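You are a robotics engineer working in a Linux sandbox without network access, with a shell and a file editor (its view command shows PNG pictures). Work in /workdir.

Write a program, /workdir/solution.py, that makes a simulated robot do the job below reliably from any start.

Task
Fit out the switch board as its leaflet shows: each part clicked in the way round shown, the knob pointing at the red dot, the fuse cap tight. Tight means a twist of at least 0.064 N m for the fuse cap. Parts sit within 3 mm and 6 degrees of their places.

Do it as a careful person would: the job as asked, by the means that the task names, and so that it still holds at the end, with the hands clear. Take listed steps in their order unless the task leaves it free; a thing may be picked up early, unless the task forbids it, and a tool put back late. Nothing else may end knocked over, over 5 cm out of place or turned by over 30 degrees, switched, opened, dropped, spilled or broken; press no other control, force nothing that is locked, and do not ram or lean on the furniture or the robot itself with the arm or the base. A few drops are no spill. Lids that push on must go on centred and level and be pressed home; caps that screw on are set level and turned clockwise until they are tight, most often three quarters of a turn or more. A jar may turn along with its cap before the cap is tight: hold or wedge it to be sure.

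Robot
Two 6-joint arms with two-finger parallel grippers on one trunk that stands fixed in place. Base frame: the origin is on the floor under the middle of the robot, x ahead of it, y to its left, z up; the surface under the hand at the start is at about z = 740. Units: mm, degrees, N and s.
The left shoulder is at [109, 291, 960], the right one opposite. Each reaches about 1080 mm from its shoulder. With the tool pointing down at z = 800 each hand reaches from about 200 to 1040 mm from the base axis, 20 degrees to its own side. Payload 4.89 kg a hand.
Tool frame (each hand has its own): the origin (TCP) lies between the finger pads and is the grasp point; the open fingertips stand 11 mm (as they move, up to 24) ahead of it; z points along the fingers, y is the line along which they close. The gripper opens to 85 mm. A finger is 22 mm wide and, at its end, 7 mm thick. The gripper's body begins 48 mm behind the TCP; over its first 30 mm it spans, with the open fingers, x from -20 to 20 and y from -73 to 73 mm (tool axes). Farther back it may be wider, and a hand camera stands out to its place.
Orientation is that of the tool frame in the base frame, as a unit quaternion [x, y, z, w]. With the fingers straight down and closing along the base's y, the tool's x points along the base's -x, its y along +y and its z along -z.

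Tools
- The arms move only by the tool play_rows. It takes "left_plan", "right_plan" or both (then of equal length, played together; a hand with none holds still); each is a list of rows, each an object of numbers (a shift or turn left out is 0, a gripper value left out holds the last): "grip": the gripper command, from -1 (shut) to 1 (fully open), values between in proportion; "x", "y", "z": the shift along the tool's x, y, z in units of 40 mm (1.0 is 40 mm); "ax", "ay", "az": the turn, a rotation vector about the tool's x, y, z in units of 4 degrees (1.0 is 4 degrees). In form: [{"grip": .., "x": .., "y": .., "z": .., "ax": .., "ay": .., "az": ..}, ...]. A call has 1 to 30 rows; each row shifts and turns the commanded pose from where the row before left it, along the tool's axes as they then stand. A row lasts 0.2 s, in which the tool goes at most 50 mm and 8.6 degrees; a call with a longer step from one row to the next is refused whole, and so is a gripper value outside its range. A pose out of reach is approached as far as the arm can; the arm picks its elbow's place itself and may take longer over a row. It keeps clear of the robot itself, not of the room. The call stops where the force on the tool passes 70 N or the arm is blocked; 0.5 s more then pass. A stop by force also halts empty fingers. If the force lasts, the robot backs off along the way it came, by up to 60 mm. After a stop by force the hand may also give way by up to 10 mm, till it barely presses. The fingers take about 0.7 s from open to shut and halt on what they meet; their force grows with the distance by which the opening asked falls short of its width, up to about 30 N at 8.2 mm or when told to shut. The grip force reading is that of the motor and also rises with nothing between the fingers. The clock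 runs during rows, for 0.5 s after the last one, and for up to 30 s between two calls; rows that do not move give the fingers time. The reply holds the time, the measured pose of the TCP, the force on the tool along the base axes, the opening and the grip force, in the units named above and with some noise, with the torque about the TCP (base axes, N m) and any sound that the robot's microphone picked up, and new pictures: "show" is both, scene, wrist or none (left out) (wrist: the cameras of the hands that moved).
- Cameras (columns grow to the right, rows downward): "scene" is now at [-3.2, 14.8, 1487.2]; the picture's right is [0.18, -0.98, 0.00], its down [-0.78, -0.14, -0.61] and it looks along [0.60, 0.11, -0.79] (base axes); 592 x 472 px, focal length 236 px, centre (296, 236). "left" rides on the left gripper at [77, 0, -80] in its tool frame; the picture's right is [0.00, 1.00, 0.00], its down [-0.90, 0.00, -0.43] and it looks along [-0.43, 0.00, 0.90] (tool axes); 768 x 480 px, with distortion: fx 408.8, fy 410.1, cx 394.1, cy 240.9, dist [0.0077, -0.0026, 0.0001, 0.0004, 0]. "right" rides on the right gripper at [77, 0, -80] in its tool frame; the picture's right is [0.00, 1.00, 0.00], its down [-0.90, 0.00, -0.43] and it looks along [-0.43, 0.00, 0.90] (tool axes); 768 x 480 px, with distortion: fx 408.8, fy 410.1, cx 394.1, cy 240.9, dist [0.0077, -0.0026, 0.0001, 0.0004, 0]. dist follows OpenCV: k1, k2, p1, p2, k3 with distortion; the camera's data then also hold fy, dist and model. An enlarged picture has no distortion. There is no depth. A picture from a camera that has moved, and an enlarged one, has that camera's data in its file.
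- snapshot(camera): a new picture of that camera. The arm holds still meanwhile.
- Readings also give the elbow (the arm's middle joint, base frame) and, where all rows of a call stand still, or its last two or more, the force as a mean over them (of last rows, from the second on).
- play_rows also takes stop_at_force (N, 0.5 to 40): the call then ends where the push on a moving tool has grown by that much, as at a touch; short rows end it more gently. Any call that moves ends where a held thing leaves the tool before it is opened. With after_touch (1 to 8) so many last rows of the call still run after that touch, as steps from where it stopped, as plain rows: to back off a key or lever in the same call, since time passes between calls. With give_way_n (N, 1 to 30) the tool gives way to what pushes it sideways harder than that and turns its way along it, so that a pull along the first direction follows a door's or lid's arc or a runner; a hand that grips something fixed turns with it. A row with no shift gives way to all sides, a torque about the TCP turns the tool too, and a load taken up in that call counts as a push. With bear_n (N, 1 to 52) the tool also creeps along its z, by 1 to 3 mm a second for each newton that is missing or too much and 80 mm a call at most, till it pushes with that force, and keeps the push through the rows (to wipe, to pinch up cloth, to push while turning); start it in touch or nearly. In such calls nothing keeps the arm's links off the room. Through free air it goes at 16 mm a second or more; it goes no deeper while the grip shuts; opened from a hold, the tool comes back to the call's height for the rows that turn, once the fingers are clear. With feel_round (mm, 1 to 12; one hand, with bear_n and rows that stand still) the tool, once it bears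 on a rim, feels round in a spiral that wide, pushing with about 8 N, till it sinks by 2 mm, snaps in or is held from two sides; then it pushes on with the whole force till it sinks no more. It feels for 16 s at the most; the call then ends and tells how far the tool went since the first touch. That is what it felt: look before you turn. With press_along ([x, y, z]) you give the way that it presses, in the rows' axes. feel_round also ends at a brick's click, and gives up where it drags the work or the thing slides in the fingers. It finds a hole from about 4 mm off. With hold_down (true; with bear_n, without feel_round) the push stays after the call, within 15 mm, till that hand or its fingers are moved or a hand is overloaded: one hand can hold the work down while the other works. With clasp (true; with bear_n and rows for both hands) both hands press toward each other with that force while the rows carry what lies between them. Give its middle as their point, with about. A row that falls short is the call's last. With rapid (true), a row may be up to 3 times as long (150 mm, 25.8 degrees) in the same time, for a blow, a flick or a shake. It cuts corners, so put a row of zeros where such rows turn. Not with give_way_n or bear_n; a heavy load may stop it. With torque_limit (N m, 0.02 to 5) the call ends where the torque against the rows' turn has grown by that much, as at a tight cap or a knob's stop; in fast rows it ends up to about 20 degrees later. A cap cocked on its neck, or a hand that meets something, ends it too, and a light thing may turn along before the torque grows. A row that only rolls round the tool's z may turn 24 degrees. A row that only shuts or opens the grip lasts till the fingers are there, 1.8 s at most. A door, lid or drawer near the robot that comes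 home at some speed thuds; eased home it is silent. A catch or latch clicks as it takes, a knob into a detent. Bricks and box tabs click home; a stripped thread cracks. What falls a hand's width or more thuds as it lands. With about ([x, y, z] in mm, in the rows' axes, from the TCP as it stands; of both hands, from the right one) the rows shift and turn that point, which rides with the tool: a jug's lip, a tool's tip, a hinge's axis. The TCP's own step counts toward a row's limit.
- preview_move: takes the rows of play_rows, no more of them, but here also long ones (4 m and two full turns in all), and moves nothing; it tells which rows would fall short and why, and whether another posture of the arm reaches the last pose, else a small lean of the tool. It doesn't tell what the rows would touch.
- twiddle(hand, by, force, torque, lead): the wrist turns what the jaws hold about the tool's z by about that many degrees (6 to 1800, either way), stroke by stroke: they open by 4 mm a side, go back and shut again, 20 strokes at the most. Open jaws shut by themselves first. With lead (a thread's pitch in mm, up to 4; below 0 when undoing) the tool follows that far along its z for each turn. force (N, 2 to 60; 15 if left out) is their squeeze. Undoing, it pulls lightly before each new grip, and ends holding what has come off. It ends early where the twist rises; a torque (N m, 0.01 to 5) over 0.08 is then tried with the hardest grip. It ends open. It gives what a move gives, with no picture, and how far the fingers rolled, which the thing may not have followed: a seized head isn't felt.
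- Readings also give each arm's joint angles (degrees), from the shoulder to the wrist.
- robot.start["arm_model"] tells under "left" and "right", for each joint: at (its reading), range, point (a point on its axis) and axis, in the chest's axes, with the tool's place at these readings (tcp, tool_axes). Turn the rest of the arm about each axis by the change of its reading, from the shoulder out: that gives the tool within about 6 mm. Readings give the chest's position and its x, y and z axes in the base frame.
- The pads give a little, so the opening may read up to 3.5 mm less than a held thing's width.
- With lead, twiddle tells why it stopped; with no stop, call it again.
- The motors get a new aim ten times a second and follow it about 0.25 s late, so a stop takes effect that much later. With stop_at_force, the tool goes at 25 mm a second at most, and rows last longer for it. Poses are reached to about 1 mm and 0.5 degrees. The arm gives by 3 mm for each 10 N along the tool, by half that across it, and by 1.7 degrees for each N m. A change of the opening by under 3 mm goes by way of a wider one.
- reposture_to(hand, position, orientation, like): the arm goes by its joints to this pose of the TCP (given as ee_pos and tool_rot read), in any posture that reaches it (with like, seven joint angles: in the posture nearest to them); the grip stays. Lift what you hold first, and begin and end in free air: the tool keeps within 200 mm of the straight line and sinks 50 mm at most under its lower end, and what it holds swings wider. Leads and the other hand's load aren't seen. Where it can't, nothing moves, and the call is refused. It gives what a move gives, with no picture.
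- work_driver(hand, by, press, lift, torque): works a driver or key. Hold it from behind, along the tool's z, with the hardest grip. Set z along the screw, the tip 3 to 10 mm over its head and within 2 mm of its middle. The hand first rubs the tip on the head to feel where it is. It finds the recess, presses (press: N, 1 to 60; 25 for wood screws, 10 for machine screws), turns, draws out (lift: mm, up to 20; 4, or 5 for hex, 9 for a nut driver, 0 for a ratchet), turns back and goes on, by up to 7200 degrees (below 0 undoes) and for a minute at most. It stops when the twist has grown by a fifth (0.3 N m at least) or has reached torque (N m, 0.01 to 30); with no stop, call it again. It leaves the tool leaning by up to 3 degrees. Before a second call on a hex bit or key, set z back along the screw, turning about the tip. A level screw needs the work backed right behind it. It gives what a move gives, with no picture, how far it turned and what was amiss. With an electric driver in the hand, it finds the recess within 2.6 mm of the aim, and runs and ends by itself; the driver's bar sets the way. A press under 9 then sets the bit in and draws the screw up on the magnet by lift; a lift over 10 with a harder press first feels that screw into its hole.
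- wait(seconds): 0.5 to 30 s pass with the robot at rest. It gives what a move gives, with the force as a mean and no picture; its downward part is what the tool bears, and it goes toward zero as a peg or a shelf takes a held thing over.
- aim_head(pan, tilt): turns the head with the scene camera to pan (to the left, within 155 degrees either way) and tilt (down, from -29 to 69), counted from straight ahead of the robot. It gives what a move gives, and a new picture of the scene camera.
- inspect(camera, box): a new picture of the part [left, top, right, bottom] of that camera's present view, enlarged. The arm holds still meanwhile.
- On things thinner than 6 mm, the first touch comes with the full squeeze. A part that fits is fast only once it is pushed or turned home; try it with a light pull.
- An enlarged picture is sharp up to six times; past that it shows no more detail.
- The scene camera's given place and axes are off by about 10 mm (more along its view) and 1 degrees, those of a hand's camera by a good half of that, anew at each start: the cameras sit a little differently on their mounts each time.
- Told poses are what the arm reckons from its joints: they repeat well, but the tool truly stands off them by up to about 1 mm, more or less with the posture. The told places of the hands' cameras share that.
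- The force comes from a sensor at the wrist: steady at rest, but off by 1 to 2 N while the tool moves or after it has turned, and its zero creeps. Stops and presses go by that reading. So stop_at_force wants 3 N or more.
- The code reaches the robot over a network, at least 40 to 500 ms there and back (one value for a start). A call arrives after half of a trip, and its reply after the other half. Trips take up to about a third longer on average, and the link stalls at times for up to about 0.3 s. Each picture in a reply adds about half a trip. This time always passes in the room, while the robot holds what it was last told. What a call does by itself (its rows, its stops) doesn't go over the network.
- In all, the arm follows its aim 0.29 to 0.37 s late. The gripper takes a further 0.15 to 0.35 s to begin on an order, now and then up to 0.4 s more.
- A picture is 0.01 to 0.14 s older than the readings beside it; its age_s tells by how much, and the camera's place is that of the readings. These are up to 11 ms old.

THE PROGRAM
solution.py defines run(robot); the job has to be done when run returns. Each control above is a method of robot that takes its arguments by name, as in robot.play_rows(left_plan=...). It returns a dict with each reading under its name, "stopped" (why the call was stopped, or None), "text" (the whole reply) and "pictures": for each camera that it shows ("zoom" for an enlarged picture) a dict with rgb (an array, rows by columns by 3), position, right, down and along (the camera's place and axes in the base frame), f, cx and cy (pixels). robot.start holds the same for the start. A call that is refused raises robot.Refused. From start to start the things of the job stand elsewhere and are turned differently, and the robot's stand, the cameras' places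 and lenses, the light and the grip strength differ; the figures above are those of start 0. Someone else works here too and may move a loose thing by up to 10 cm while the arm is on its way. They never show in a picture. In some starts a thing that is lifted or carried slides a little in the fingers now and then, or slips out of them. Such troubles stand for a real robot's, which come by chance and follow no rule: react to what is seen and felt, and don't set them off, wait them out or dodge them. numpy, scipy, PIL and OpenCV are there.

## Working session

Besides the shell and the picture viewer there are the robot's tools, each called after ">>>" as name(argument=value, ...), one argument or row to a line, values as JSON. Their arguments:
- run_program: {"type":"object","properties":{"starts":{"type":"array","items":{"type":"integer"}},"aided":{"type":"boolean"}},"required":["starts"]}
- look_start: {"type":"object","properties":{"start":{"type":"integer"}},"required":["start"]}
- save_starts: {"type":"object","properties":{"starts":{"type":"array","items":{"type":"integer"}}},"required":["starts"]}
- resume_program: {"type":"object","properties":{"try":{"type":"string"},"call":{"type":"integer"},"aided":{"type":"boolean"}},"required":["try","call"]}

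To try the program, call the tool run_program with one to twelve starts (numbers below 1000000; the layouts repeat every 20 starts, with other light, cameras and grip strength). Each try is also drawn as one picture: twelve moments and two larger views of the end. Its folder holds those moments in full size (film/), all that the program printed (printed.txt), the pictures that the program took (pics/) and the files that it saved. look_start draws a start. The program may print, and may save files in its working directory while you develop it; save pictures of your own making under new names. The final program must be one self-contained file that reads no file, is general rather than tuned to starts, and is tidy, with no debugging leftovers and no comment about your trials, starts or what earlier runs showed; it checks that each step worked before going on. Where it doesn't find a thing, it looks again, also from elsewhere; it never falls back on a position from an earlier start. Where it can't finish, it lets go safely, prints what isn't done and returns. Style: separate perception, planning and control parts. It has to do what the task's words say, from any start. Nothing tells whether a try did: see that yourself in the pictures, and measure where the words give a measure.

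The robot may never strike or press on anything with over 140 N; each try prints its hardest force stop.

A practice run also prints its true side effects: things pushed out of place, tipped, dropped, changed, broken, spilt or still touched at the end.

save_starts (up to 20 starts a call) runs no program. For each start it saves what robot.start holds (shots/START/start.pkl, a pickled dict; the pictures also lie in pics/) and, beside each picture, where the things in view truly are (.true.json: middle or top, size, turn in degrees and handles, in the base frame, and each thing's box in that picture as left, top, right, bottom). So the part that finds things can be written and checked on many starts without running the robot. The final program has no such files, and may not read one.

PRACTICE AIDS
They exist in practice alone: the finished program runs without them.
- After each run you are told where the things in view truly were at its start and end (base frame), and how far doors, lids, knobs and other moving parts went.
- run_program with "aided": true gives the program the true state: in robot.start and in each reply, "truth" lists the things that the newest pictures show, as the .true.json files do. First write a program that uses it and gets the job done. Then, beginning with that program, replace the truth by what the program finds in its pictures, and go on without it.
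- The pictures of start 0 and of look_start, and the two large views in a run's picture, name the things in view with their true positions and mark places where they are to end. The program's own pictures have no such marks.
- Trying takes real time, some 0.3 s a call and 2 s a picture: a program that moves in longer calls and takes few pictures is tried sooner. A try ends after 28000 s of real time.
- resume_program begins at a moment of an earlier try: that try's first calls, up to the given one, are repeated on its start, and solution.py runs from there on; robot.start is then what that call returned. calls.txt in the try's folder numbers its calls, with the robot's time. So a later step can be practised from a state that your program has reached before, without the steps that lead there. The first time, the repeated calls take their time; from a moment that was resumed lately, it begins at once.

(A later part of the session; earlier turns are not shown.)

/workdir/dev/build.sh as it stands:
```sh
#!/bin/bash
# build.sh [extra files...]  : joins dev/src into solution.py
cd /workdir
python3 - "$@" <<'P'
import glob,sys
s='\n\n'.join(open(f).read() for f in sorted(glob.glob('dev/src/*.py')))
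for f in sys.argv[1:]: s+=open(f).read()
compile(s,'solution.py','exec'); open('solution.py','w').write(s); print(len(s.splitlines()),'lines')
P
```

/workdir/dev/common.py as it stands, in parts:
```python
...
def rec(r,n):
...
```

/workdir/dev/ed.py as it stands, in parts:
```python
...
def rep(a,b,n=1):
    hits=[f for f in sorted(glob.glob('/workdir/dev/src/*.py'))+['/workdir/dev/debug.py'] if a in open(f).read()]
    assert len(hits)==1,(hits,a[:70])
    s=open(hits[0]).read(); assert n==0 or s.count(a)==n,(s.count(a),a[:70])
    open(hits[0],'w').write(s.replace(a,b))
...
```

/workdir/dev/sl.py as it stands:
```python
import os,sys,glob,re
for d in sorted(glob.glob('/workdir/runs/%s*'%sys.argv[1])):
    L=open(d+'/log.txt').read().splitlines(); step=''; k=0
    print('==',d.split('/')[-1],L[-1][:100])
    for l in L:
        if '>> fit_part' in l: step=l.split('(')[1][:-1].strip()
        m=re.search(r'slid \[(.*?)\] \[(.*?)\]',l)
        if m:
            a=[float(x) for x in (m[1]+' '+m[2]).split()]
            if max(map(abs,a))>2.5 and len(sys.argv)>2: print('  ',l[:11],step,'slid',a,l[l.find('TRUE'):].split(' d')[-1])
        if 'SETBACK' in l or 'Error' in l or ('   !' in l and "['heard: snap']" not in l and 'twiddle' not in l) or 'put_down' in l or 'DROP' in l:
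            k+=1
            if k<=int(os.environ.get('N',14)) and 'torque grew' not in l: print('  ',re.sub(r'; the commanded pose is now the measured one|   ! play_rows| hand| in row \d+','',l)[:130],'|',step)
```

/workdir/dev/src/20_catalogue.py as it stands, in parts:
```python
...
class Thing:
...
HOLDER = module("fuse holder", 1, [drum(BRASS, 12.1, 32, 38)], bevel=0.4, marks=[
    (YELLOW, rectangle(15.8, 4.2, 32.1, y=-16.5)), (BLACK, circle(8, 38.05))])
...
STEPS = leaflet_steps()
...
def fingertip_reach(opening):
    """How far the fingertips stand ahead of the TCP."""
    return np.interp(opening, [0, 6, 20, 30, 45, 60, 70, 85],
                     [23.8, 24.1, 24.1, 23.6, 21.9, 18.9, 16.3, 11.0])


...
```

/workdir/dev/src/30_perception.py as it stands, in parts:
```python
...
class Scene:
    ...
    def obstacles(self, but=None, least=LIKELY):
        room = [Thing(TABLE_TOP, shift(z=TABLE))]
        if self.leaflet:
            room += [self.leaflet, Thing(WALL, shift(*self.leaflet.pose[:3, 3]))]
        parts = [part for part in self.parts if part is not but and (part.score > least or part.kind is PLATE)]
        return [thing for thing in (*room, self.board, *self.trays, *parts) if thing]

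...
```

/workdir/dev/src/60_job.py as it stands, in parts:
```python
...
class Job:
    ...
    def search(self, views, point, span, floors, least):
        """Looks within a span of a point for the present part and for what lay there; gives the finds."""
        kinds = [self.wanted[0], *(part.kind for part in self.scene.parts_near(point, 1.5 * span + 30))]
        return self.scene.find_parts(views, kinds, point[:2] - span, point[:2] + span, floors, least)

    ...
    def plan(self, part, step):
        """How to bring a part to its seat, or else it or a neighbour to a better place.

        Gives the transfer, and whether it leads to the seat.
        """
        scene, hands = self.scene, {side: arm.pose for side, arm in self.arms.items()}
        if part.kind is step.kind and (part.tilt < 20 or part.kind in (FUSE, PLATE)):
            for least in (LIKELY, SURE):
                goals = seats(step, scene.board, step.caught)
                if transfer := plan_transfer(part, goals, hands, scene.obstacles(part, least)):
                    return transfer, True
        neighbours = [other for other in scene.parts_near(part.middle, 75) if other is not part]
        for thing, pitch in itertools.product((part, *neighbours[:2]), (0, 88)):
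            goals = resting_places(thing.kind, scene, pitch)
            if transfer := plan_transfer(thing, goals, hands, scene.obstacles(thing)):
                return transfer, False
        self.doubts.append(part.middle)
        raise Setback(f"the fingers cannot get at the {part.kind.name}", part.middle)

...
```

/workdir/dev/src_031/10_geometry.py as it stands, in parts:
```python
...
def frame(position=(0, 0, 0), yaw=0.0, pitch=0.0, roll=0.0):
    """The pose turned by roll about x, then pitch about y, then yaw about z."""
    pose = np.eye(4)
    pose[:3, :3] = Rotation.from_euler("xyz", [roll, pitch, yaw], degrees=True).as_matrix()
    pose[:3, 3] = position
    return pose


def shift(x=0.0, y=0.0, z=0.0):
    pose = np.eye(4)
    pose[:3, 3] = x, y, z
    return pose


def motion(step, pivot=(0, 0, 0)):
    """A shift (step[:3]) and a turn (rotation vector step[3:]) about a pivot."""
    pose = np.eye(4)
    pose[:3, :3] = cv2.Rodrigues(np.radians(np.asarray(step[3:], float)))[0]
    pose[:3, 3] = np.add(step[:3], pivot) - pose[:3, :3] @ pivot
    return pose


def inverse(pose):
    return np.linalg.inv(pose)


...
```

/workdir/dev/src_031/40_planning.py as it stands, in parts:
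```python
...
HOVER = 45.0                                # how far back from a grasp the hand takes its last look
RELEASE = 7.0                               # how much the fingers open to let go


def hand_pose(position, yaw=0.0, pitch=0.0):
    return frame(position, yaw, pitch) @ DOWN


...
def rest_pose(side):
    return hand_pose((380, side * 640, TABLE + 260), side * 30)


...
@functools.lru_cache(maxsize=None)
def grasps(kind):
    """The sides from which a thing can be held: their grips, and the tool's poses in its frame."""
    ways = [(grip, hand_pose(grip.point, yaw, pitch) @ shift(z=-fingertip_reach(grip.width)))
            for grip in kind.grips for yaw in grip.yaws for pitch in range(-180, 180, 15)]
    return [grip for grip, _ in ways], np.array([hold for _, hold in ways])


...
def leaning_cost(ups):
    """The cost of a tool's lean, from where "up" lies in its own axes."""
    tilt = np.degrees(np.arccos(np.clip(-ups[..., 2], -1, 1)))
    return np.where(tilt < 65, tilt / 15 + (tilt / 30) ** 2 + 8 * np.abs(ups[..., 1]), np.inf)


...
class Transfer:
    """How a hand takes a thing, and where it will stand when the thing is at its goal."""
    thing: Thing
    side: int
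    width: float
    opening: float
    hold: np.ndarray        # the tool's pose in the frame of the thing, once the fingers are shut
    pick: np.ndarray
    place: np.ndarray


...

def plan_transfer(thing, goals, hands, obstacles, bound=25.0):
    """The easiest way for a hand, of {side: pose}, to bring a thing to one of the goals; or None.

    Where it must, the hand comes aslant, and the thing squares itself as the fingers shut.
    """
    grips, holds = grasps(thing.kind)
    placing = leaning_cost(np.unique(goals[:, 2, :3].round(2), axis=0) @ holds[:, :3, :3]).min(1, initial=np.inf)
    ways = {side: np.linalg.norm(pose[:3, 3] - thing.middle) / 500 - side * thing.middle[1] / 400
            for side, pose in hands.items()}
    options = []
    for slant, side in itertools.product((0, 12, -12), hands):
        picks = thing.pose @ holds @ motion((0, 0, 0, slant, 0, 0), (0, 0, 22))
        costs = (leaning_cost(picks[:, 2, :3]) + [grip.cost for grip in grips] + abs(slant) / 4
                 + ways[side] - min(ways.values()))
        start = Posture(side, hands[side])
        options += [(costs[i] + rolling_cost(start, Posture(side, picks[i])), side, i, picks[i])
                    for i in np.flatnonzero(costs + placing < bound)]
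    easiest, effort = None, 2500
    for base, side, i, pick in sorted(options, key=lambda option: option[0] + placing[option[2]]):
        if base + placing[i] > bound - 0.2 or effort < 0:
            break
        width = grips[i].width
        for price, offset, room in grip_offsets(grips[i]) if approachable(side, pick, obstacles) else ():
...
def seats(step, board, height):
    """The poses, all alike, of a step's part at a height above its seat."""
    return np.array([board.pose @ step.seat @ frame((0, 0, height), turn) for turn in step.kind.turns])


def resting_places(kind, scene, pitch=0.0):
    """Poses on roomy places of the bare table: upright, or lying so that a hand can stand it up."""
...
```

```bash
cd /workdir && python3 - <<'E'
import glob,re,collections
C=collections.Counter()
for f in sorted(glob.glob('runs/0[23]*/log.txt')):
    for l in open(f):
        m=re.search(r'plan .*<(.*?) \[.*? t([\d.]+) s.*-> \(T\((.*?) s(-?1) w([\d.]+) o[\d.]+ \[\[(.*?)\] y(\S+) t([\d.]+)\].*(True|False)',l)
        if m and m.group(9)=='True' and float(m.group(2))<3:
            t=float(m.group(8)); 
            if abs((t+7.5)%15-7.5)>1.5: C[(int(f.split('start')[1].split('/')[0])%20,m.group(3),m.group(5),round(t))]+=1
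for k in sorted(C): print(k,C[k])
E
```

```text
(2, 'face plate', '23.6', 2) 3
(3, 'c2.6', '23.6', 2) 2
(3, 'c2.8', '23.6', 2) 1
(3, 'c3.0', '23.6', 2) 1
(3, 'face plate', '23.6', 2) 5
(7, 'c2.6', '23.6', 2) 1
(7, 'face plate', '23.6', 2) 2
(8, 'c13.0', '22.0', 19) 1
(8, 'c13.8', '22.0', 19) 1
(8, 'fuse holder', '22.0', 19) 6
(14, 'c2.4', '23.6', 2) 2
(14, 'face plate', '23.6', 2) 4
(17, 'fan regulator', '45', 12) 1
```

```bash
cd /workdir && rm -rf dev/src_033 && cp -r dev/src dev/src_033 && cat dev/ed.py && python3 - <<'E'
exec(open('dev/ed.py').read())
rep('''def grasps(kind):
    """The sides from which a thing can be held: their grips, and the tool's poses in its frame."""
    ways = [(grip, hand_pose(grip.point, yaw, pitch) @ shift(z=-fingertip_reach(grip.width)))
            for grip in kind.grips for yaw in grip.yaws for pitch in range(-180, 180, 15)]
    return [grip for grip, _ in ways], np.array([hold for _, hold in ways])
''','''def grasps(kind, slants):
    """The sides from which a thing can be held: their grips, costs, and the tool's poses in its frame."""
    grips, costs, holds = zip(*(
        (grip, grip.cost + abs(slant) / 3,
         hand_pose(grip.point, yaw, pitch) @ frame(roll=slant) @ shift(z=-fingertip_reach(grip.width)))
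        for grip in kind.grips for yaw in grip.yaws for pitch in range(-180, 180, 15) for slant in slants))
    return grips, np.array(costs), np.array(holds)
''')
rep('''    hold: np.ndarray        # the tool's pose in the frame of the thing, once the fingers are shut
''','''    hold: np.ndarray        # the tool's pose in the frame of the thing
''')
rep('''def plan_transfer(thing, goals, hands, obstacles, bound=25.0):''','''def plan_transfer(thing, goals, hands, obstacles, slants=(0,), bound=25.0):''')
rep('''    Where it must, the hand comes aslant, and the thing squares itself as the fingers shut.
    """
    grips, holds = grasps(thing.kind)
''','''    A hand that comes at a slant holds the thing by its edges, which is less exact.
    """
    grips, prices, holds = grasps(thing.kind, slants)
''')
rep('''    options = []
    for slant, side in itertools.product((0, 12, -12), hands):
        picks = thing.pose @ holds @ motion((0, 0, 0, slant, 0, 0), (0, 0, 22))
        costs = (leaning_cost(picks[:, 2, :3]) + [grip.cost for grip in grips] + abs(slant) / 4
                 + ways[side] - min(ways.values()))
''','''    picks, options = thing.pose @ holds, []
    for side in hands:
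        costs = leaning_cost(picks[:, 2, :3]) + prices + ways[side] - min(ways.values())
''')
rep('''            if transfer := plan_transfer(thing, goals, hands, scene.obstacles(thing)):''','''            if transfer := plan_transfer(thing, goals, hands, scene.obstacles(thing), SLANTS):''')
rep('''RELEASE = 7.0                               # how much the fingers open to let go
''','''RELEASE = 7.0                               # how much the fingers open to let go
SLANTS = (0, 8, -8, 14, -14)                # of the pads, for a thing that is hard to get at
''')
E
dev/build.sh dev/debug.py; cat > dev/t46.py <<'E'
exec(open('/workdir/dev/common.py').read())
import time
sc=rec('033_start68',27)[0]; part=Thing(HOLDER,frame((994.6,267.7,740),174.2))
sc.parts=[p for p in sc.parts if np.linalg.norm(p.middle-part.middle)>30]+[part]
hands={1:rest_pose(1),-1:rest_pose(-1)}
t=time.process_time()
print(plan_transfer(part,seats(STEPS[6],sc.board,17.5),hands,sc.obstacles(part)),time.process_time()-t)
for pitch in (0,88):
    t=time.process_time()
    T=plan_transfer(part,resting_places(HOLDER,sc,pitch),hands,sc.obstacles(part),SLANTS)
    print(time.process_time()-t); 
    if T: print(T.pick.round(2),T.place.round(2),inverse(T.hold).round(2),sep='\n')
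E
python3 dev/t46.py
```

```text
import glob
def rep(a,b,n=1):
    hits=[f for f in sorted(glob.glob('/workdir/dev/src/*.py'))+['/workdir/dev/debug.py'] if a in open(f).read()]
    assert len(hits)==1,(hits,a[:70])
    s=open(hits[0]).read(); assert n==0 or s.count(a)==n,(s.count(a),a[:70])
    open(hits[0],'w').write(s.replace(a,b))
def between(a,b,new):
    """replace from the start of a up to (not including) b"""
    hits=[f for f in sorted(glob.glob('/workdir/dev/src/*.py')) if a in open(f).read()]
    assert len(hits)==1,(hits,a[:70])
    s=open(hits[0]).read(); assert s.count(a)==1,(s.count(a),a); i=s.index(a); j=s.index(b,i+1) if b else len(s)
    open(hits[0],'w').write(s[:i]+new+s[j:])
2223 lines
None 0.04375708700000014
0.2828243079999999
[[  0.1    0.99   0.11 993.14]
 [  0.96  -0.06  -0.27 271.2 ]
 [ -0.26   0.13  -0.96 779.43]
 [  0.     0.     0.     1.  ]]
[[  0.     0.99   0.14 529.01]
 [  0.97   0.04  -0.26  63.31]
 [ -0.26   0.13  -0.96 779.43]
 [  0.     0.     0.     1.  ]]
[[-0.   -0.97 -0.26  6.99]
 [-0.99 -0.04  0.13 -3.63]
 [-0.14  0.26 -0.96 38.83]
 [ 0.    0.    0.    1.  ]]
1.918387137
```

>>> run_program(
  starts=[8,28,48,68],
  aided=true,
)

```text
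start 8: the program ran to its end; ended at 820 s after 351 calls; force stops 0; side effects: none; picture: runs/034_start8/film.png
truly, at the start (base frame, mm): mounting panel middle [732.0, 7.0, 768.0], turned -93.0 degrees; white fuse middle [633.0, -275.0, 760.0], turned -90.0 degrees; light switch middle [640.0, 370.0, 762.0], turned -90.0 degrees; light switch middle [638.0, 281.0, 762.0], turned 25.0 degrees; light switch middle [750.0, 316.0, 762.0], turned -5.0 degrees; light switch middle [783.0, 200.0, 762.0], turned 157.0 degrees; fan regulator middle [656.0, 443.0, 760.0], turned -138.0 degrees; fuse holder middle [995.0, 268.0, 759.0], turned 174.0 degrees; indicator lamp middle [475.0, 151.0, 757.0], turned -92.0 degrees; power switch middle [724.0, 263.0, 762.0], turned -90.0 degrees; socket module middle [525.0, 340.0, 756.0], turned 172.0 degrees; blank module middle [554.0, 166.0, 756.0], turned -33.0 degrees; fuse cap middle [534.0, -366.0, 749.0], turned 126.0 degrees; face plate middle [842.0, -334.0, 760.0], turned -150.0 degrees; regulator knob middle [492.0, -134.0, 747.0], turned 163.0 degrees; white parts tray middle [728.0, -275.0, 749.0], turned -90.0 degrees
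truly, at the end (base frame, mm): mounting panel middle [732.0, 7.0, 768.0], turned -93.0 degrees; light switch middle [767.0, -6.0, 793.0], turned -93.0 degrees; light switch middle [769.0, 39.0, 793.0], turned -93.0 degrees; light switch middle [768.0, 16.0, 793.0], turned -93.0 degrees; light switch middle [771.0, 61.0, 793.0], turned -93.0 degrees; fan regulator middle [765.0, -40.0, 795.0], turned -93.0 degrees; fuse holder middle [700.0, 65.0, 794.0], turned -93.0 degrees; indicator lamp middle [700.0, 42.0, 792.0], turned -93.0 degrees; power switch middle [698.0, 20.0, 793.0], turned -93.0 degrees; socket module middle [696.0, -14.0, 791.0], turned -93.0 degrees; blank module middle [695.0, -48.0, 791.0], turned -93.0 degrees; fuse cap middle [700.0, 65.0, 816.0], turned -46.0 degrees; face plate middle [732.0, 7.0, 801.0], turned -93.0 degrees; regulator knob middle [765.0, -40.0, 815.0], turned -93.0 degrees; green duster middle [648.0, 554.0, 753.0], its own corners [[602.0, 494.0, 746.0], [615.0, 502.0, 753.0], [589.0, 519.0, 747.0], [645.0, 487.0, 753.0]], 29% lying open; yellow cloth middle [668.0, -552.0, 759.0], its own corners [[765.0, -626.0, 741.0], [721.0, -531.0, 741.0], [555.0, -461.0, 741.0], [694.0, -548.0, 787.0]], 27% lying open

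start 28: the program ran to its end; ended at 668 s after 345 calls; force stops 0; side effects: none; picture: runs/034_start28/film.png
truly, at the start (base frame, mm): mounting panel middle [732.0, 7.0, 768.0], turned -93.0 degrees; white fuse middle [633.0, -275.0, 760.0], turned -90.0 degrees; light switch middle [640.0, 370.0, 762.0], turned -90.0 degrees; light switch middle [638.0, 281.0, 762.0], turned 25.0 degrees; light switch middle [750.0, 316.0, 762.0], turned -5.0 degrees; light switch middle [783.0, 200.0, 762.0], turned 157.0 degrees; fan regulator middle [656.0, 443.0, 760.0], turned -138.0 degrees; fuse holder middle [995.0, 268.0, 759.0], turned 174.0 degrees; indicator lamp middle [475.0, 151.0, 757.0], turned -92.0 degrees; power switch middle [724.0, 263.0, 762.0], turned -90.0 degrees; socket module middle [525.0, 340.0, 756.0], turned 172.0 degrees; blank module middle [554.0, 166.0, 756.0], turned -33.0 degrees; fuse cap middle [534.0, -366.0, 749.0], turned 126.0 degrees; face plate middle [842.0, -334.0, 760.0], turned -150.0 degrees; regulator knob middle [492.0, -134.0, 747.0], turned 163.0 degrees; green duster middle [648.0, 554.0, 753.0], its own corners [[602.0, 494.0, 746.0], [615.0, 502.0, 753.0], [589.0, 519.0, 747.0], [645.0, 487.0, 753.0]], 29% lying open
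truly, at the end (base frame, mm): mounting panel middle [733.0, 7.0, 768.0], turned -93.0 degrees; light switch middle [767.0, -6.0, 793.0], turned -93.0 degrees; light switch middle [770.0, 39.0, 793.0], turned -93.0 degrees; light switch middle [768.0, 16.0, 793.0], turned -93.0 degrees; light switch middle [771.0, 61.0, 793.0], turned -93.0 degrees; fan regulator middle [765.0, -40.0, 795.0], turned -93.0 degrees; fuse holder middle [700.0, 65.0, 794.0], turned -93.0 degrees; indicator lamp middle [700.0, 42.0, 792.0], turned -93.0 degrees; power switch middle [699.0, 20.0, 793.0], turned -93.0 degrees; socket module middle [696.0, -14.0, 791.0], turned -93.0 degrees; blank module middle [695.0, -47.0, 791.0], turned -93.0 degrees; fuse cap middle [700.0, 65.0, 816.0], turned -51.0 degrees; face plate middle [733.0, 7.0, 801.0], turned -93.0 degrees; regulator knob middle [765.0, -40.0, 815.0], turned -93.0 degrees; green duster middle [648.0, 554.0, 753.0], its own corners [[602.0, 494.0, 746.0], [615.0, 502.0, 753.0], [589.0, 519.0, 747.0], [645.0, 487.0, 753.0]], 29% lying open; yellow cloth middle [668.0, -552.0, 759.0], its own corners [[765.0, -626.0, 741.0], [721.0, -531.0, 741.0], [555.0, -461.0, 741.0], [694.0, -548.0, 787.0]], 27% lying open

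start 48: the program ran to its end; ended at 737 s after 383 calls; force stops 0; side effects: none; picture: runs/034_start48/film.png
truly, at the start (base frame, mm): mounting panel middle [732.0, 7.0, 768.0], turned -93.0 degrees; white fuse middle [633.0, -275.0, 760.0], turned -90.0 degrees; light switch middle [640.0, 370.0, 762.0], turned -90.0 degrees; light switch middle [638.0, 281.0, 762.0], turned 25.0 degrees; light switch middle [750.0, 316.0, 762.0], turned -5.0 degrees; light switch middle [783.0, 200.0, 762.0], turned 157.0 degrees; fan regulator middle [656.0, 443.0, 760.0], turned -138.0 degrees; fuse holder middle [995.0, 268.0, 759.0], turned 174.0 degrees; indicator lamp middle [475.0, 151.0, 757.0], turned -92.0 degrees; power switch middle [724.0, 263.0, 762.0], turned -90.0 degrees; socket module middle [525.0, 340.0, 756.0], turned 172.0 degrees; blank module middle [554.0, 166.0, 756.0], turned -33.0 degrees; fuse cap middle [534.0, -366.0, 749.0], turned 126.0 degrees; face plate middle [842.0, -334.0, 760.0], turned -150.0 degrees; regulator knob middle [492.0, -134.0, 747.0], turned 163.0 degrees; white parts tray middle [728.0, -275.0, 749.0], turned -90.0 degrees
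truly, at the end (base frame, mm): mounting panel middle [733.0, 7.0, 768.0], turned -93.0 degrees; light switch middle [767.0, -6.0, 793.0], turned -93.0 degrees; light switch middle [770.0, 39.0, 793.0], turned -93.0 degrees; light switch middle [768.0, 16.0, 793.0], turned -93.0 degrees; light switch middle [771.0, 61.0, 793.0], turned -93.0 degrees; fan regulator middle [765.0, -40.0, 795.0], turned -93.0 degrees; fuse holder middle [700.0, 65.0, 794.0], turned -93.0 degrees; indicator lamp middle [700.0, 42.0, 792.0], turned -93.0 degrees; power switch middle [699.0, 20.0, 793.0], turned -93.0 degrees; socket module middle [696.0, -14.0, 791.0], turned -93.0 degrees; blank module middle [695.0, -48.0, 791.0], turned -93.0 degrees; fuse cap middle [700.0, 65.0, 816.0], turned -47.0 degrees; face plate middle [733.0, 7.0, 801.0], turned -93.0 degrees; regulator knob middle [765.0, -40.0, 815.0], turned -93.0 degrees; green duster middle [648.0, 554.0, 753.0], its own corners [[602.0, 494.0, 746.0], [615.0, 502.0, 753.0], [589.0, 519.0, 747.0], [645.0, 487.0, 753.0]], 29% lying open; yellow cloth middle [668.0, -552.0, 759.0], its own corners [[765.0, -626.0, 741.0], [721.0, -531.0, 741.0], [555.0, -461.0, 741.0], [694.0, -548.0, 787.0]], 27% lying open

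start 68: the program ran to its end; ended at 767 s after 366 calls; force stops 0; side effects: none; picture: runs/034_start68/film.png
truly, at the start (base frame, mm): mounting panel middle [732.0, 7.0, 768.0], turned -93.0 degrees; white fuse middle [633.0, -275.0, 760.0], turned -90.0 degrees; light switch middle [640.0, 370.0, 762.0], turned -90.0 degrees; light switch middle [638.0, 281.0, 762.0], turned 25.0 degrees; light switch middle [750.0, 316.0, 762.0], turned -5.0 degrees; light switch middle [783.0, 200.0, 762.0], turned 157.0 degrees; fan regulator middle [656.0, 443.0, 760.0], turned -138.0 degrees; fuse holder middle [995.0, 268.0, 759.0], turned 174.0 degrees; indicator lamp middle [475.0, 151.0, 757.0], turned -92.0 degrees; power switch middle [724.0, 263.0, 762.0], turned -90.0 degrees; socket module middle [525.0, 340.0, 756.0], turned 172.0 degrees; blank module middle [554.0, 166.0, 756.0], turned -33.0 degrees; fuse cap middle [534.0, -366.0, 749.0], turned 126.0 degrees; face plate middle [842.0, -334.0, 760.0], turned -150.0 degrees; regulator knob middle [492.0, -134.0, 747.0], turned 163.0 degrees; green duster middle [648.0, 554.0, 753.0], its own corners [[602.0, 494.0, 746.0], [615.0, 502.0, 753.0], [589.0, 519.0, 747.0], [645.0, 487.0, 753.0]], 29% lying open
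truly, at the end (base frame, mm): mounting panel middle [732.0, 7.0, 768.0], turned -93.0 degrees; light switch middle [767.0, -6.0, 793.0], turned -93.0 degrees; light switch middle [769.0, 39.0, 793.0], turned -93.0 degrees; light switch middle [768.0, 16.0, 793.0], turned -93.0 degrees; light switch middle [771.0, 61.0, 793.0], turned -93.0 degrees; fan regulator middle [765.0, -40.0, 795.0], turned -93.0 degrees; fuse holder middle [700.0, 65.0, 794.0], turned -93.0 degrees; indicator lamp middle [700.0, 42.0, 792.0], turned -93.0 degrees; power switch middle [698.0, 20.0, 793.0], turned -93.0 degrees; socket module middle [696.0, -14.0, 791.0], turned -93.0 degrees; blank module middle [695.0, -48.0, 791.0], turned -93.0 degrees; face plate middle [732.0, 7.0, 801.0], turned -93.0 degrees; regulator knob middle [765.0, -40.0, 814.0], turned -92.0 degrees; green duster middle [648.0, 554.0, 753.0], its own corners [[602.0, 494.0, 746.0], [615.0, 502.0, 753.0], [589.0, 519.0, 747.0], [645.0, 487.0, 753.0]], 29% lying open; yellow cloth middle [668.0, -552.0, 759.0], its own corners [[765.0, -626.0, 741.0], [721.0, -531.0, 741.0], [555.0, -461.0, 741.0], [694.0, -548.0, 787.0]], 27% lying open
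```

```bash
cd /workdir && for r in 033_start72 029_start60; do n=$(grep -n 'fit_part ( regulator knob' runs/$r/log.txt | head -1 | cut -d: -f1); tail -n +$n runs/$r/log.txt | head -24 | cut -c1-230; echo; done
```

```text
 321  702.9 >> fit_part ( regulator knob)
 321  702.9 plan  ( <regulator knob [ 583.9 -185.6  744. ] y55.8 t0.0 s0.89> regulator knob) -> (T(regulator knob s-1 w26.9 o38.9 [[ 583.9 -185.6  769.8] y55.8 t0.0] [[744.3   7.5 838.5] y-93.9 t0.1]) True)  
 323  707.3 recognise #53 (<regulator knob [ 583.9 -185.6  744. ] y55.8 t0.0 s0.89> v70) -> <regulator knob [ 585.3 -186.3  744. ] y55.2 t0.0 s1.01> TRUE regulator knob d[-1.7 -0.3  0.5] y56.0 t0 chkTrue 
 323  707.3 plan  ( <regulator knob [ 585.3 -186.3  744. ] y55.2 t0.0 s1.01> regulator knob) -> (T(regulator knob s-1 w26.9 o38.9 [[ 585.3 -186.3  769.8] y55.2 t0.0] [[744.3   7.5 838.5] y-93.9 t0.1]) True)  
 325  711.8 feel  (R [[ 585.3 -186.3  769.8] y55.2 t0.0] 5) -> False at [-0.2 -0.1 -0.3] [-0.2  0.1  0.1] F[0.4, -0.7, 0.5] 
 326  713.5 grasp  (R <regulator knob [-0.2  0.  25.5] y0.0 t180.0 s1.00> 26.90) -> None 26.8 
 330  720.8 find_in_hand #54 (<regulator knob [-0.2  0.  25.5] y0.0 t180.0 s1.00> v72) -> <regulator knob [-0.4 -0.3 24.4] y0.8 t179.8 s0.87> slid [-0.2 -0.3 -1.1] [-0.1 -0.2  0.8] TRUE regulator knob d[-1.1  0.5  0.9] y-81.0 t0 
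 330  720.8 track #55 (<mounting panel [712.3  54.8 740. ] y-93.9 t0.1 s1.00> (v71 v72)) -> <mounting panel [712.9  55.  740. ] y-94.0 t0.1 s0.74> TRUE mounting panel d[-1.1 -1.  16.1] y-94.0 t0 
 330  720.8 confirm_board  (<mounting panel [712.3  54.8 740. ] y-93.9 t0.1 s1.00> (v71 v72)) -> <mounting panel [712.9  55.  740. ] y-94.0 t0.1 s0.74>  
 330  720.8 aim  ( R regulator knob) -> [[745.1   8.  831.7] y-93.2 t0.3]  
 333  727.3    ! play_rows ['heard: snap']
 333  727.3 feel  (R [[745.1   8.  828.7] y-93.2 t0.3] 4 1.50) -> True at [-0.   0.5  3.4] [-0.1 -0.1 -0.2] F[0.5, 0.4, 0.3] 
 333  727.3 lower  ( R regulator knob [[745.1   8.  831.7] y-93.2 t0.3]) ->  0.4 
 338  735.2 feel  (R [[744.8   7.7 840.1] y-94.0 t0.1] 12.00) -> False at [0.7 0.  5.2] [0.  0.2 0.1] F[-2.6, -2.0, 8.9] 
 339  736.4 press  ( R regulator knob) -> -0.78  
 343  739.7 track #56 (<mounting panel [712.9  55.  740. ] y-94.0 t0.1 s0.74> (v73 v74)) -> <mounting panel [712.9  55.  740. ] y-94.2 t0.1 s0.75> TRUE mounting panel d[-1.   0.  16.1] y-94.0 t0 
 343  739.7 identify #57 ( [[744.6   7.6 807.3] y-94.2 t179.9] (v74)) -> <regulator knob [744.6   8.2 807.3] y-80.5 t0.1 s0.83> TRUE regulator knob d[-1.4  0.2 -0.2] y-80.0 t0 
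 343  739.7 SETBACK the knob does not point at the red dot
 343  739.7 >> recover ( )
 349  751.5 track #58 (<mounting panel [712.9  55.  740. ] y-94.0 t0.1 s0.74> (v75 v77 v76)) -> <mounting panel [712.4  54.9 740. ] y-94.1 t0.1 s0.64> TRUE mounting panel d[-1.5 -0.1 16.1] y-94.0 t0 
 349  751.5 confirm_board  (<mounting panel [712.9  55.  740. ] y-94.0 t0.1 s0.74> (v75 v77 v76)) -> <mounting panel [712.4  54.9 740. ] y-94.1 t0.1 s0.64>  
 349  751.5 find_in_seat #59 (regulator knob <mounting panel [712.4  54.9 740. ] y-94.1 t0.1 s0.64> (v75 v76 v77)) -> <regulator knob [744.5   7.7 806. ] y-81.3 t0.3 s0.82> TRUE regulator knob d[-1.6 -0.3 -1.5] y-80.0 t0 
 349  751.5 >> fit_part ( regulator knob)
 353  760.0 feel  (R [[744.3   7.5 840. ] y85.9 t0.1] 12.00) -> False at [0.3 0.2 5.4] [-0.2 -0.1  0.2] F[-2.7, -1.6, 11.2] 

 306  623.4 >> fit_part ( regulator knob)
 306  623.4 plan  ( <regulator knob [ 427.5 -147.9  740. ] y-142.1 t0.0 s0.82> regulator knob) -> (T(regulator knob s-1 w26.9 o38.9 [[ 427.5 -147.9  765.7] y7.9 t0.0] [[500.6  38.4 838.5] y-35.9 t0.0]) True)  
 308  627.5 recognise #49 (<regulator knob [ 427.5 -147.9  740. ] y-142.1 t0.0 s0.82> v65) -> <regulator knob [ 427.8 -147.7  740. ] y-143.4 t0.0 s0.94> TRUE regulator knob d[-0.2  0.3  0.5] y-143.0 t0 chkTrue 
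 308  627.5 plan  ( <regulator knob [ 427.8 -147.7  740. ] y-143.4 t0.0 s0.94> regulator knob) -> (T(regulator knob s-1 w26.9 o38.9 [[ 427.8 -147.7  765.7] y6.6 t0.0] [[500.6  38.4 838.5] y-35.9 t0.0]) True)  
 310  631.3 feel  (R [[ 427.8 -147.7  765.7] y6.6 t0.0] 5) -> False at [ 0.   0.3 -0.2] [-0.   0.1  0.1] F[-0.3, 0.6, 0.2] 
 311  632.7 grasp  (R <regulator knob [ 0.1  0.  25.5] y-210.0 t180.0 s1.00> 26.90) -> None 26.9 
 315  637.2 find_in_hand #50 (<regulator knob [ 0.1  0.  25.5] y-210.0 t180.0 s1.00> v67) -> <regulator knob [-0.1  0.2 25.4] y-210.3 t179.7 s0.92> slid [-0.1  0.2 -0.1] [ 0.1 -0.2 -0.3] TRUE regulator knob d[-0.4  0.1  0.5] y174.
 315  637.2 track #51 (<mounting panel [549.   68.6 740. ] y-185.9 t0.0 s1.00> (v66 v67)) -> <mounting panel [549.2  68.8 740. ] y-185.9 t0.0 s0.79> TRUE mounting panel d[ 0.2 -0.2 16.1] y174.0 t0 
 315  637.2 confirm_board  (<mounting panel [549.   68.6 740. ] y-185.9 t0.0 s1.00> (v66 v67)) -> <mounting panel [549.2  68.8 740. ] y-185.9 t0.0 s0.79>  
 315  637.2 aim  ( R regulator knob) -> [[500.7  38.3 832.7] y-36.2 t0.3]  
 318  643.4 feel  (R [[500.7  38.3 829.7] y-36.2 t0.3] 4 1.50) -> True at [ 0.2 -0.2  1.4] [-0.   0.2 -0.1] F[0.4, 0.2, 0.9] 
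 318  643.4 lower  ( R regulator knob [[500.7  38.3 832.7] y-36.2 t0.3]) ->  -1.6 
 323  650.9    ! play_rows ['heard: snap']
 323  650.9 feel  (R [[500.8  38.5 840.1] y-35.9 t0.0] 12.00) -> True at [-0.  -0.3  6.2] [-0.3  0.3  0.1] F[0.7, 0.2, 1.1] 
 324  652.0 press  ( R regulator knob) -> 0.20  
 328  655.1 track #52 (<mounting panel [549.2  68.8 740. ] y-185.9 t0.0 s0.79> (v68 v69)) -> <mounting panel [548.9  68.4 740. ] y-186.0 t0.0 s0.77> TRUE mounting panel d[-0.1  0.4 16.1] y174.0 t0 
 328  655.1 identify #53 ( [[500.5  38.3 807.3] y174.0 t180.0] (v69)) -> <regulator knob [500.6  38.  807.3] y-181.4 t0.0 s0.74> TRUE regulator knob d[-0.4  0.1 -0.2] y179.0 t0 
 328  655.1 SETBACK the knob does not point at the red dot
 328  655.1 >> recover ( )
 334  665.6 track #54 (<mounting panel [549.2  68.8 740. ] y-185.9 t0.0 s0.79> (v70 v72 v71)) -> <mounting panel [548.8  68.4 740. ] y-185.8 t0.0 s0.76> TRUE mounting panel d[-0.2  0.4 16.1] y174.0 t0 
 334  665.6 confirm_board  (<mounting panel [549.2  68.8 740. ] y-185.9 t0.0 s0.79> (v70 v72 v71)) -> <mounting panel [548.8  68.4 740. ] y-185.8 t0.0 s0.76>  
 334  665.6 find_in_seat #55 (regulator knob <mounting panel [548.8  68.4 740. ] y-185.8 t0.0 s0.76> (v70 v71 v72)) -> <regulator knob [500.6  38.3 806.8] y-180.8 t0.5 s0.88> TRUE regulator knob d[-0.4  0.2 -0.7] y179.0 t0 
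 334  665.6 >> fit_part ( regulator knob)
 338  673.2 feel  (R [[500.5  38.1 840.1] y84.2 t0.0] 12.00) -> True at [-0.1 -0.4  5.9] [ 0.1 -0.2 -0.3] F[-0.1, 0.1, 1.4] 
```

```bash
cd /workdir && N=14 python3 dev/sl.py 034; grep -h -A12 'plan.*fuse holder \[ *99' runs/034_start68/log.txt | head -30 | cut -c1-220
```

```text
== 034_start28  345  667.8 END 14 12 0 cpu 66
    174  330.7 >> put_down ( L [[529.1  65.2 779.4] y-87.9 t17.0]) | fuse holder
== 034_start48  383  737.1 END 14 13 1 cpu 70
    169  325.7 >> put_down ( L [[529.2  43.5 779.4] y-87.9 t17.0]) | fuse holder
    338  659.3 SETBACK the knob does not point at the red dot | regulator knob
    353  685.8 SETBACK the knob does not point at the red dot | regulator knob
    365  709.9  ['heard: pop'] | regulator knob
== 034_start68  366  767.0 END 14 12 0 cpu 71
    168  347.4 >> put_down ( L [[549.1  43.2 779.4] y-87.9 t17.0]) | fuse holder
    258  522.6  ['stopped (right): the held thing left the tool'] | face plate
    258  522.6 SETBACK the face plate slipped from the grip [ 830.2 -307.8  795.1] | face plate
    271  549.8  ['stopped (right): the held thing left the tool'] | face plate
    271  549.8 SETBACK the face plate slipped from the grip [ 839.3 -337.   756.9] | face plate
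== 034_start8  351  819.5 END 14 13 1 cpu 81
    167  387.7 >> put_down ( L [[528.4  43.3 779.4] y-87.9 t17.0]) | fuse holder
    340  796.8  ['heard: pop'] | regulator knob
 161  331.3 plan  ( <fuse holder [995.1 267.5 740. ] y-185.7 t0.0 s0.86> fuse holder) -> (T(fuse holder s1 w22.0 o34.0 [[993.6 271.  779.4] y-93.7 t17.0] [[549.1  43.2 779.4] y-87.9 t17.0]) False)  
 164  339.9 recognise #26 (<fuse holder [995.1 267.5 740. ] y-185.7 t0.0 s0.86> v41) -> <fuse holder [994.3 267.5 740. ] y-185.8 t0.0 s0.83> TRUE fuse holder d[-0.7 -0.5 -0. ] y174.0 t0 chkTrue 
 164  339.9 plan  ( <fuse holder [994.3 267.5 740. ] y-185.8 t0.0 s0.83> fuse holder) -> (T(fuse holder s1 w22.0 o34.0 [[992.8 271.  779.4] y-93.8 t17.0] [[549.1  43.2 779.4] y-87.9 t17.0]) False)  
 166  344.1 feel  (L [[992.8 271.  779.4] y-93.8 t17.0] 5) -> False at [-0.6  0.2  0.6] [0.3 0.3 0. ] F[0.7, -0.8, 0.8] 
 167  345.8 grasp  (L <fuse holder [ 7.  -3.6 39.5] y-267.9 t163.0 s1.00> 22.00) -> None 22.9 
 168  347.4 >> put_down ( L [[549.1  43.2 779.4] y-87.9 t17.0])
 170  355.2 feel  (L [[549.1  43.2 754.4] y-87.9 t17.0] 5) -> True at [-0.6  0.6 25.8] [-0.1  0.2  0.1] F[1.1, 0.3, 1.5] 
 172  358.7 >> inspect ( <fuse holder [550.2  40.3 740.1] y-179.9 t0.3 s0.42> 0.42)
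 178  369.6 find_parts #27  -> (<fuse holder [551.5  40.6 740. ] y-178.0 t0.0 s0.80>) TRUE {('fuse holder', (551.0, 40.0, 759.0), -178.0, 0)} cpu2.4
 178  369.6 plan  ( <fuse holder [551.5  40.6 740. ] y-178.0 t0.0 s0.80> fuse holder) -> (T(fuse holder s1 w45 o57 [[551.5  40.6 777.9] y2.0 t0.0] [[700.6  65.1 830.3] y87.3 t0.0]) True)  
 180  375.5 recognise #28 (<fuse holder [551.5  40.6 740. ] y-178.0 t0.0 s0.80> v45) -> <fuse holder [551.2  40.4 740. ] y-177.8 t0.0 s0.62> TRUE fuse holder d[0.2 0.4 0. ] y-178.0 t0 chkTrue 
 180  375.5 plan  ( <fuse holder [551.2  40.4 740. ] y-177.8 t0.0 s0.62> fuse holder) -> (T(fuse holder s1 w45 o57 [[551.2  40.4 777.9] y2.2 t0.0] [[700.6  65.1 830.3] y87.3 t0.0]) True)  
 182  379.6 feel  (L [[551.2  40.4 777.9] y2.2 t0.0] 5) -> False at [-0.2 -0.5  0.5] [-0.1 -0.2 -0. ] F[-0.4, -0.7, 0.0] 
 183  381.7 grasp  (L <fuse holder [-0.2  0.  38.4] y-180.0 t180.0 s1.00> 45) -> None 44.9 
 187  387.4 find_in_hand #29 (<fuse holder [-0.2  0.  38.4] y-180.0 t180.0 s1.00> v47) -> <fuse holder [-0.3 -1.1 38.8] y-180.1 t179.3 s0.85> slid [-0.3 -1.   0.4] [ 0.3  0.6 -0.1] TRUE fuse holder d[ 0.4  1.1 -0.1] y-93
```

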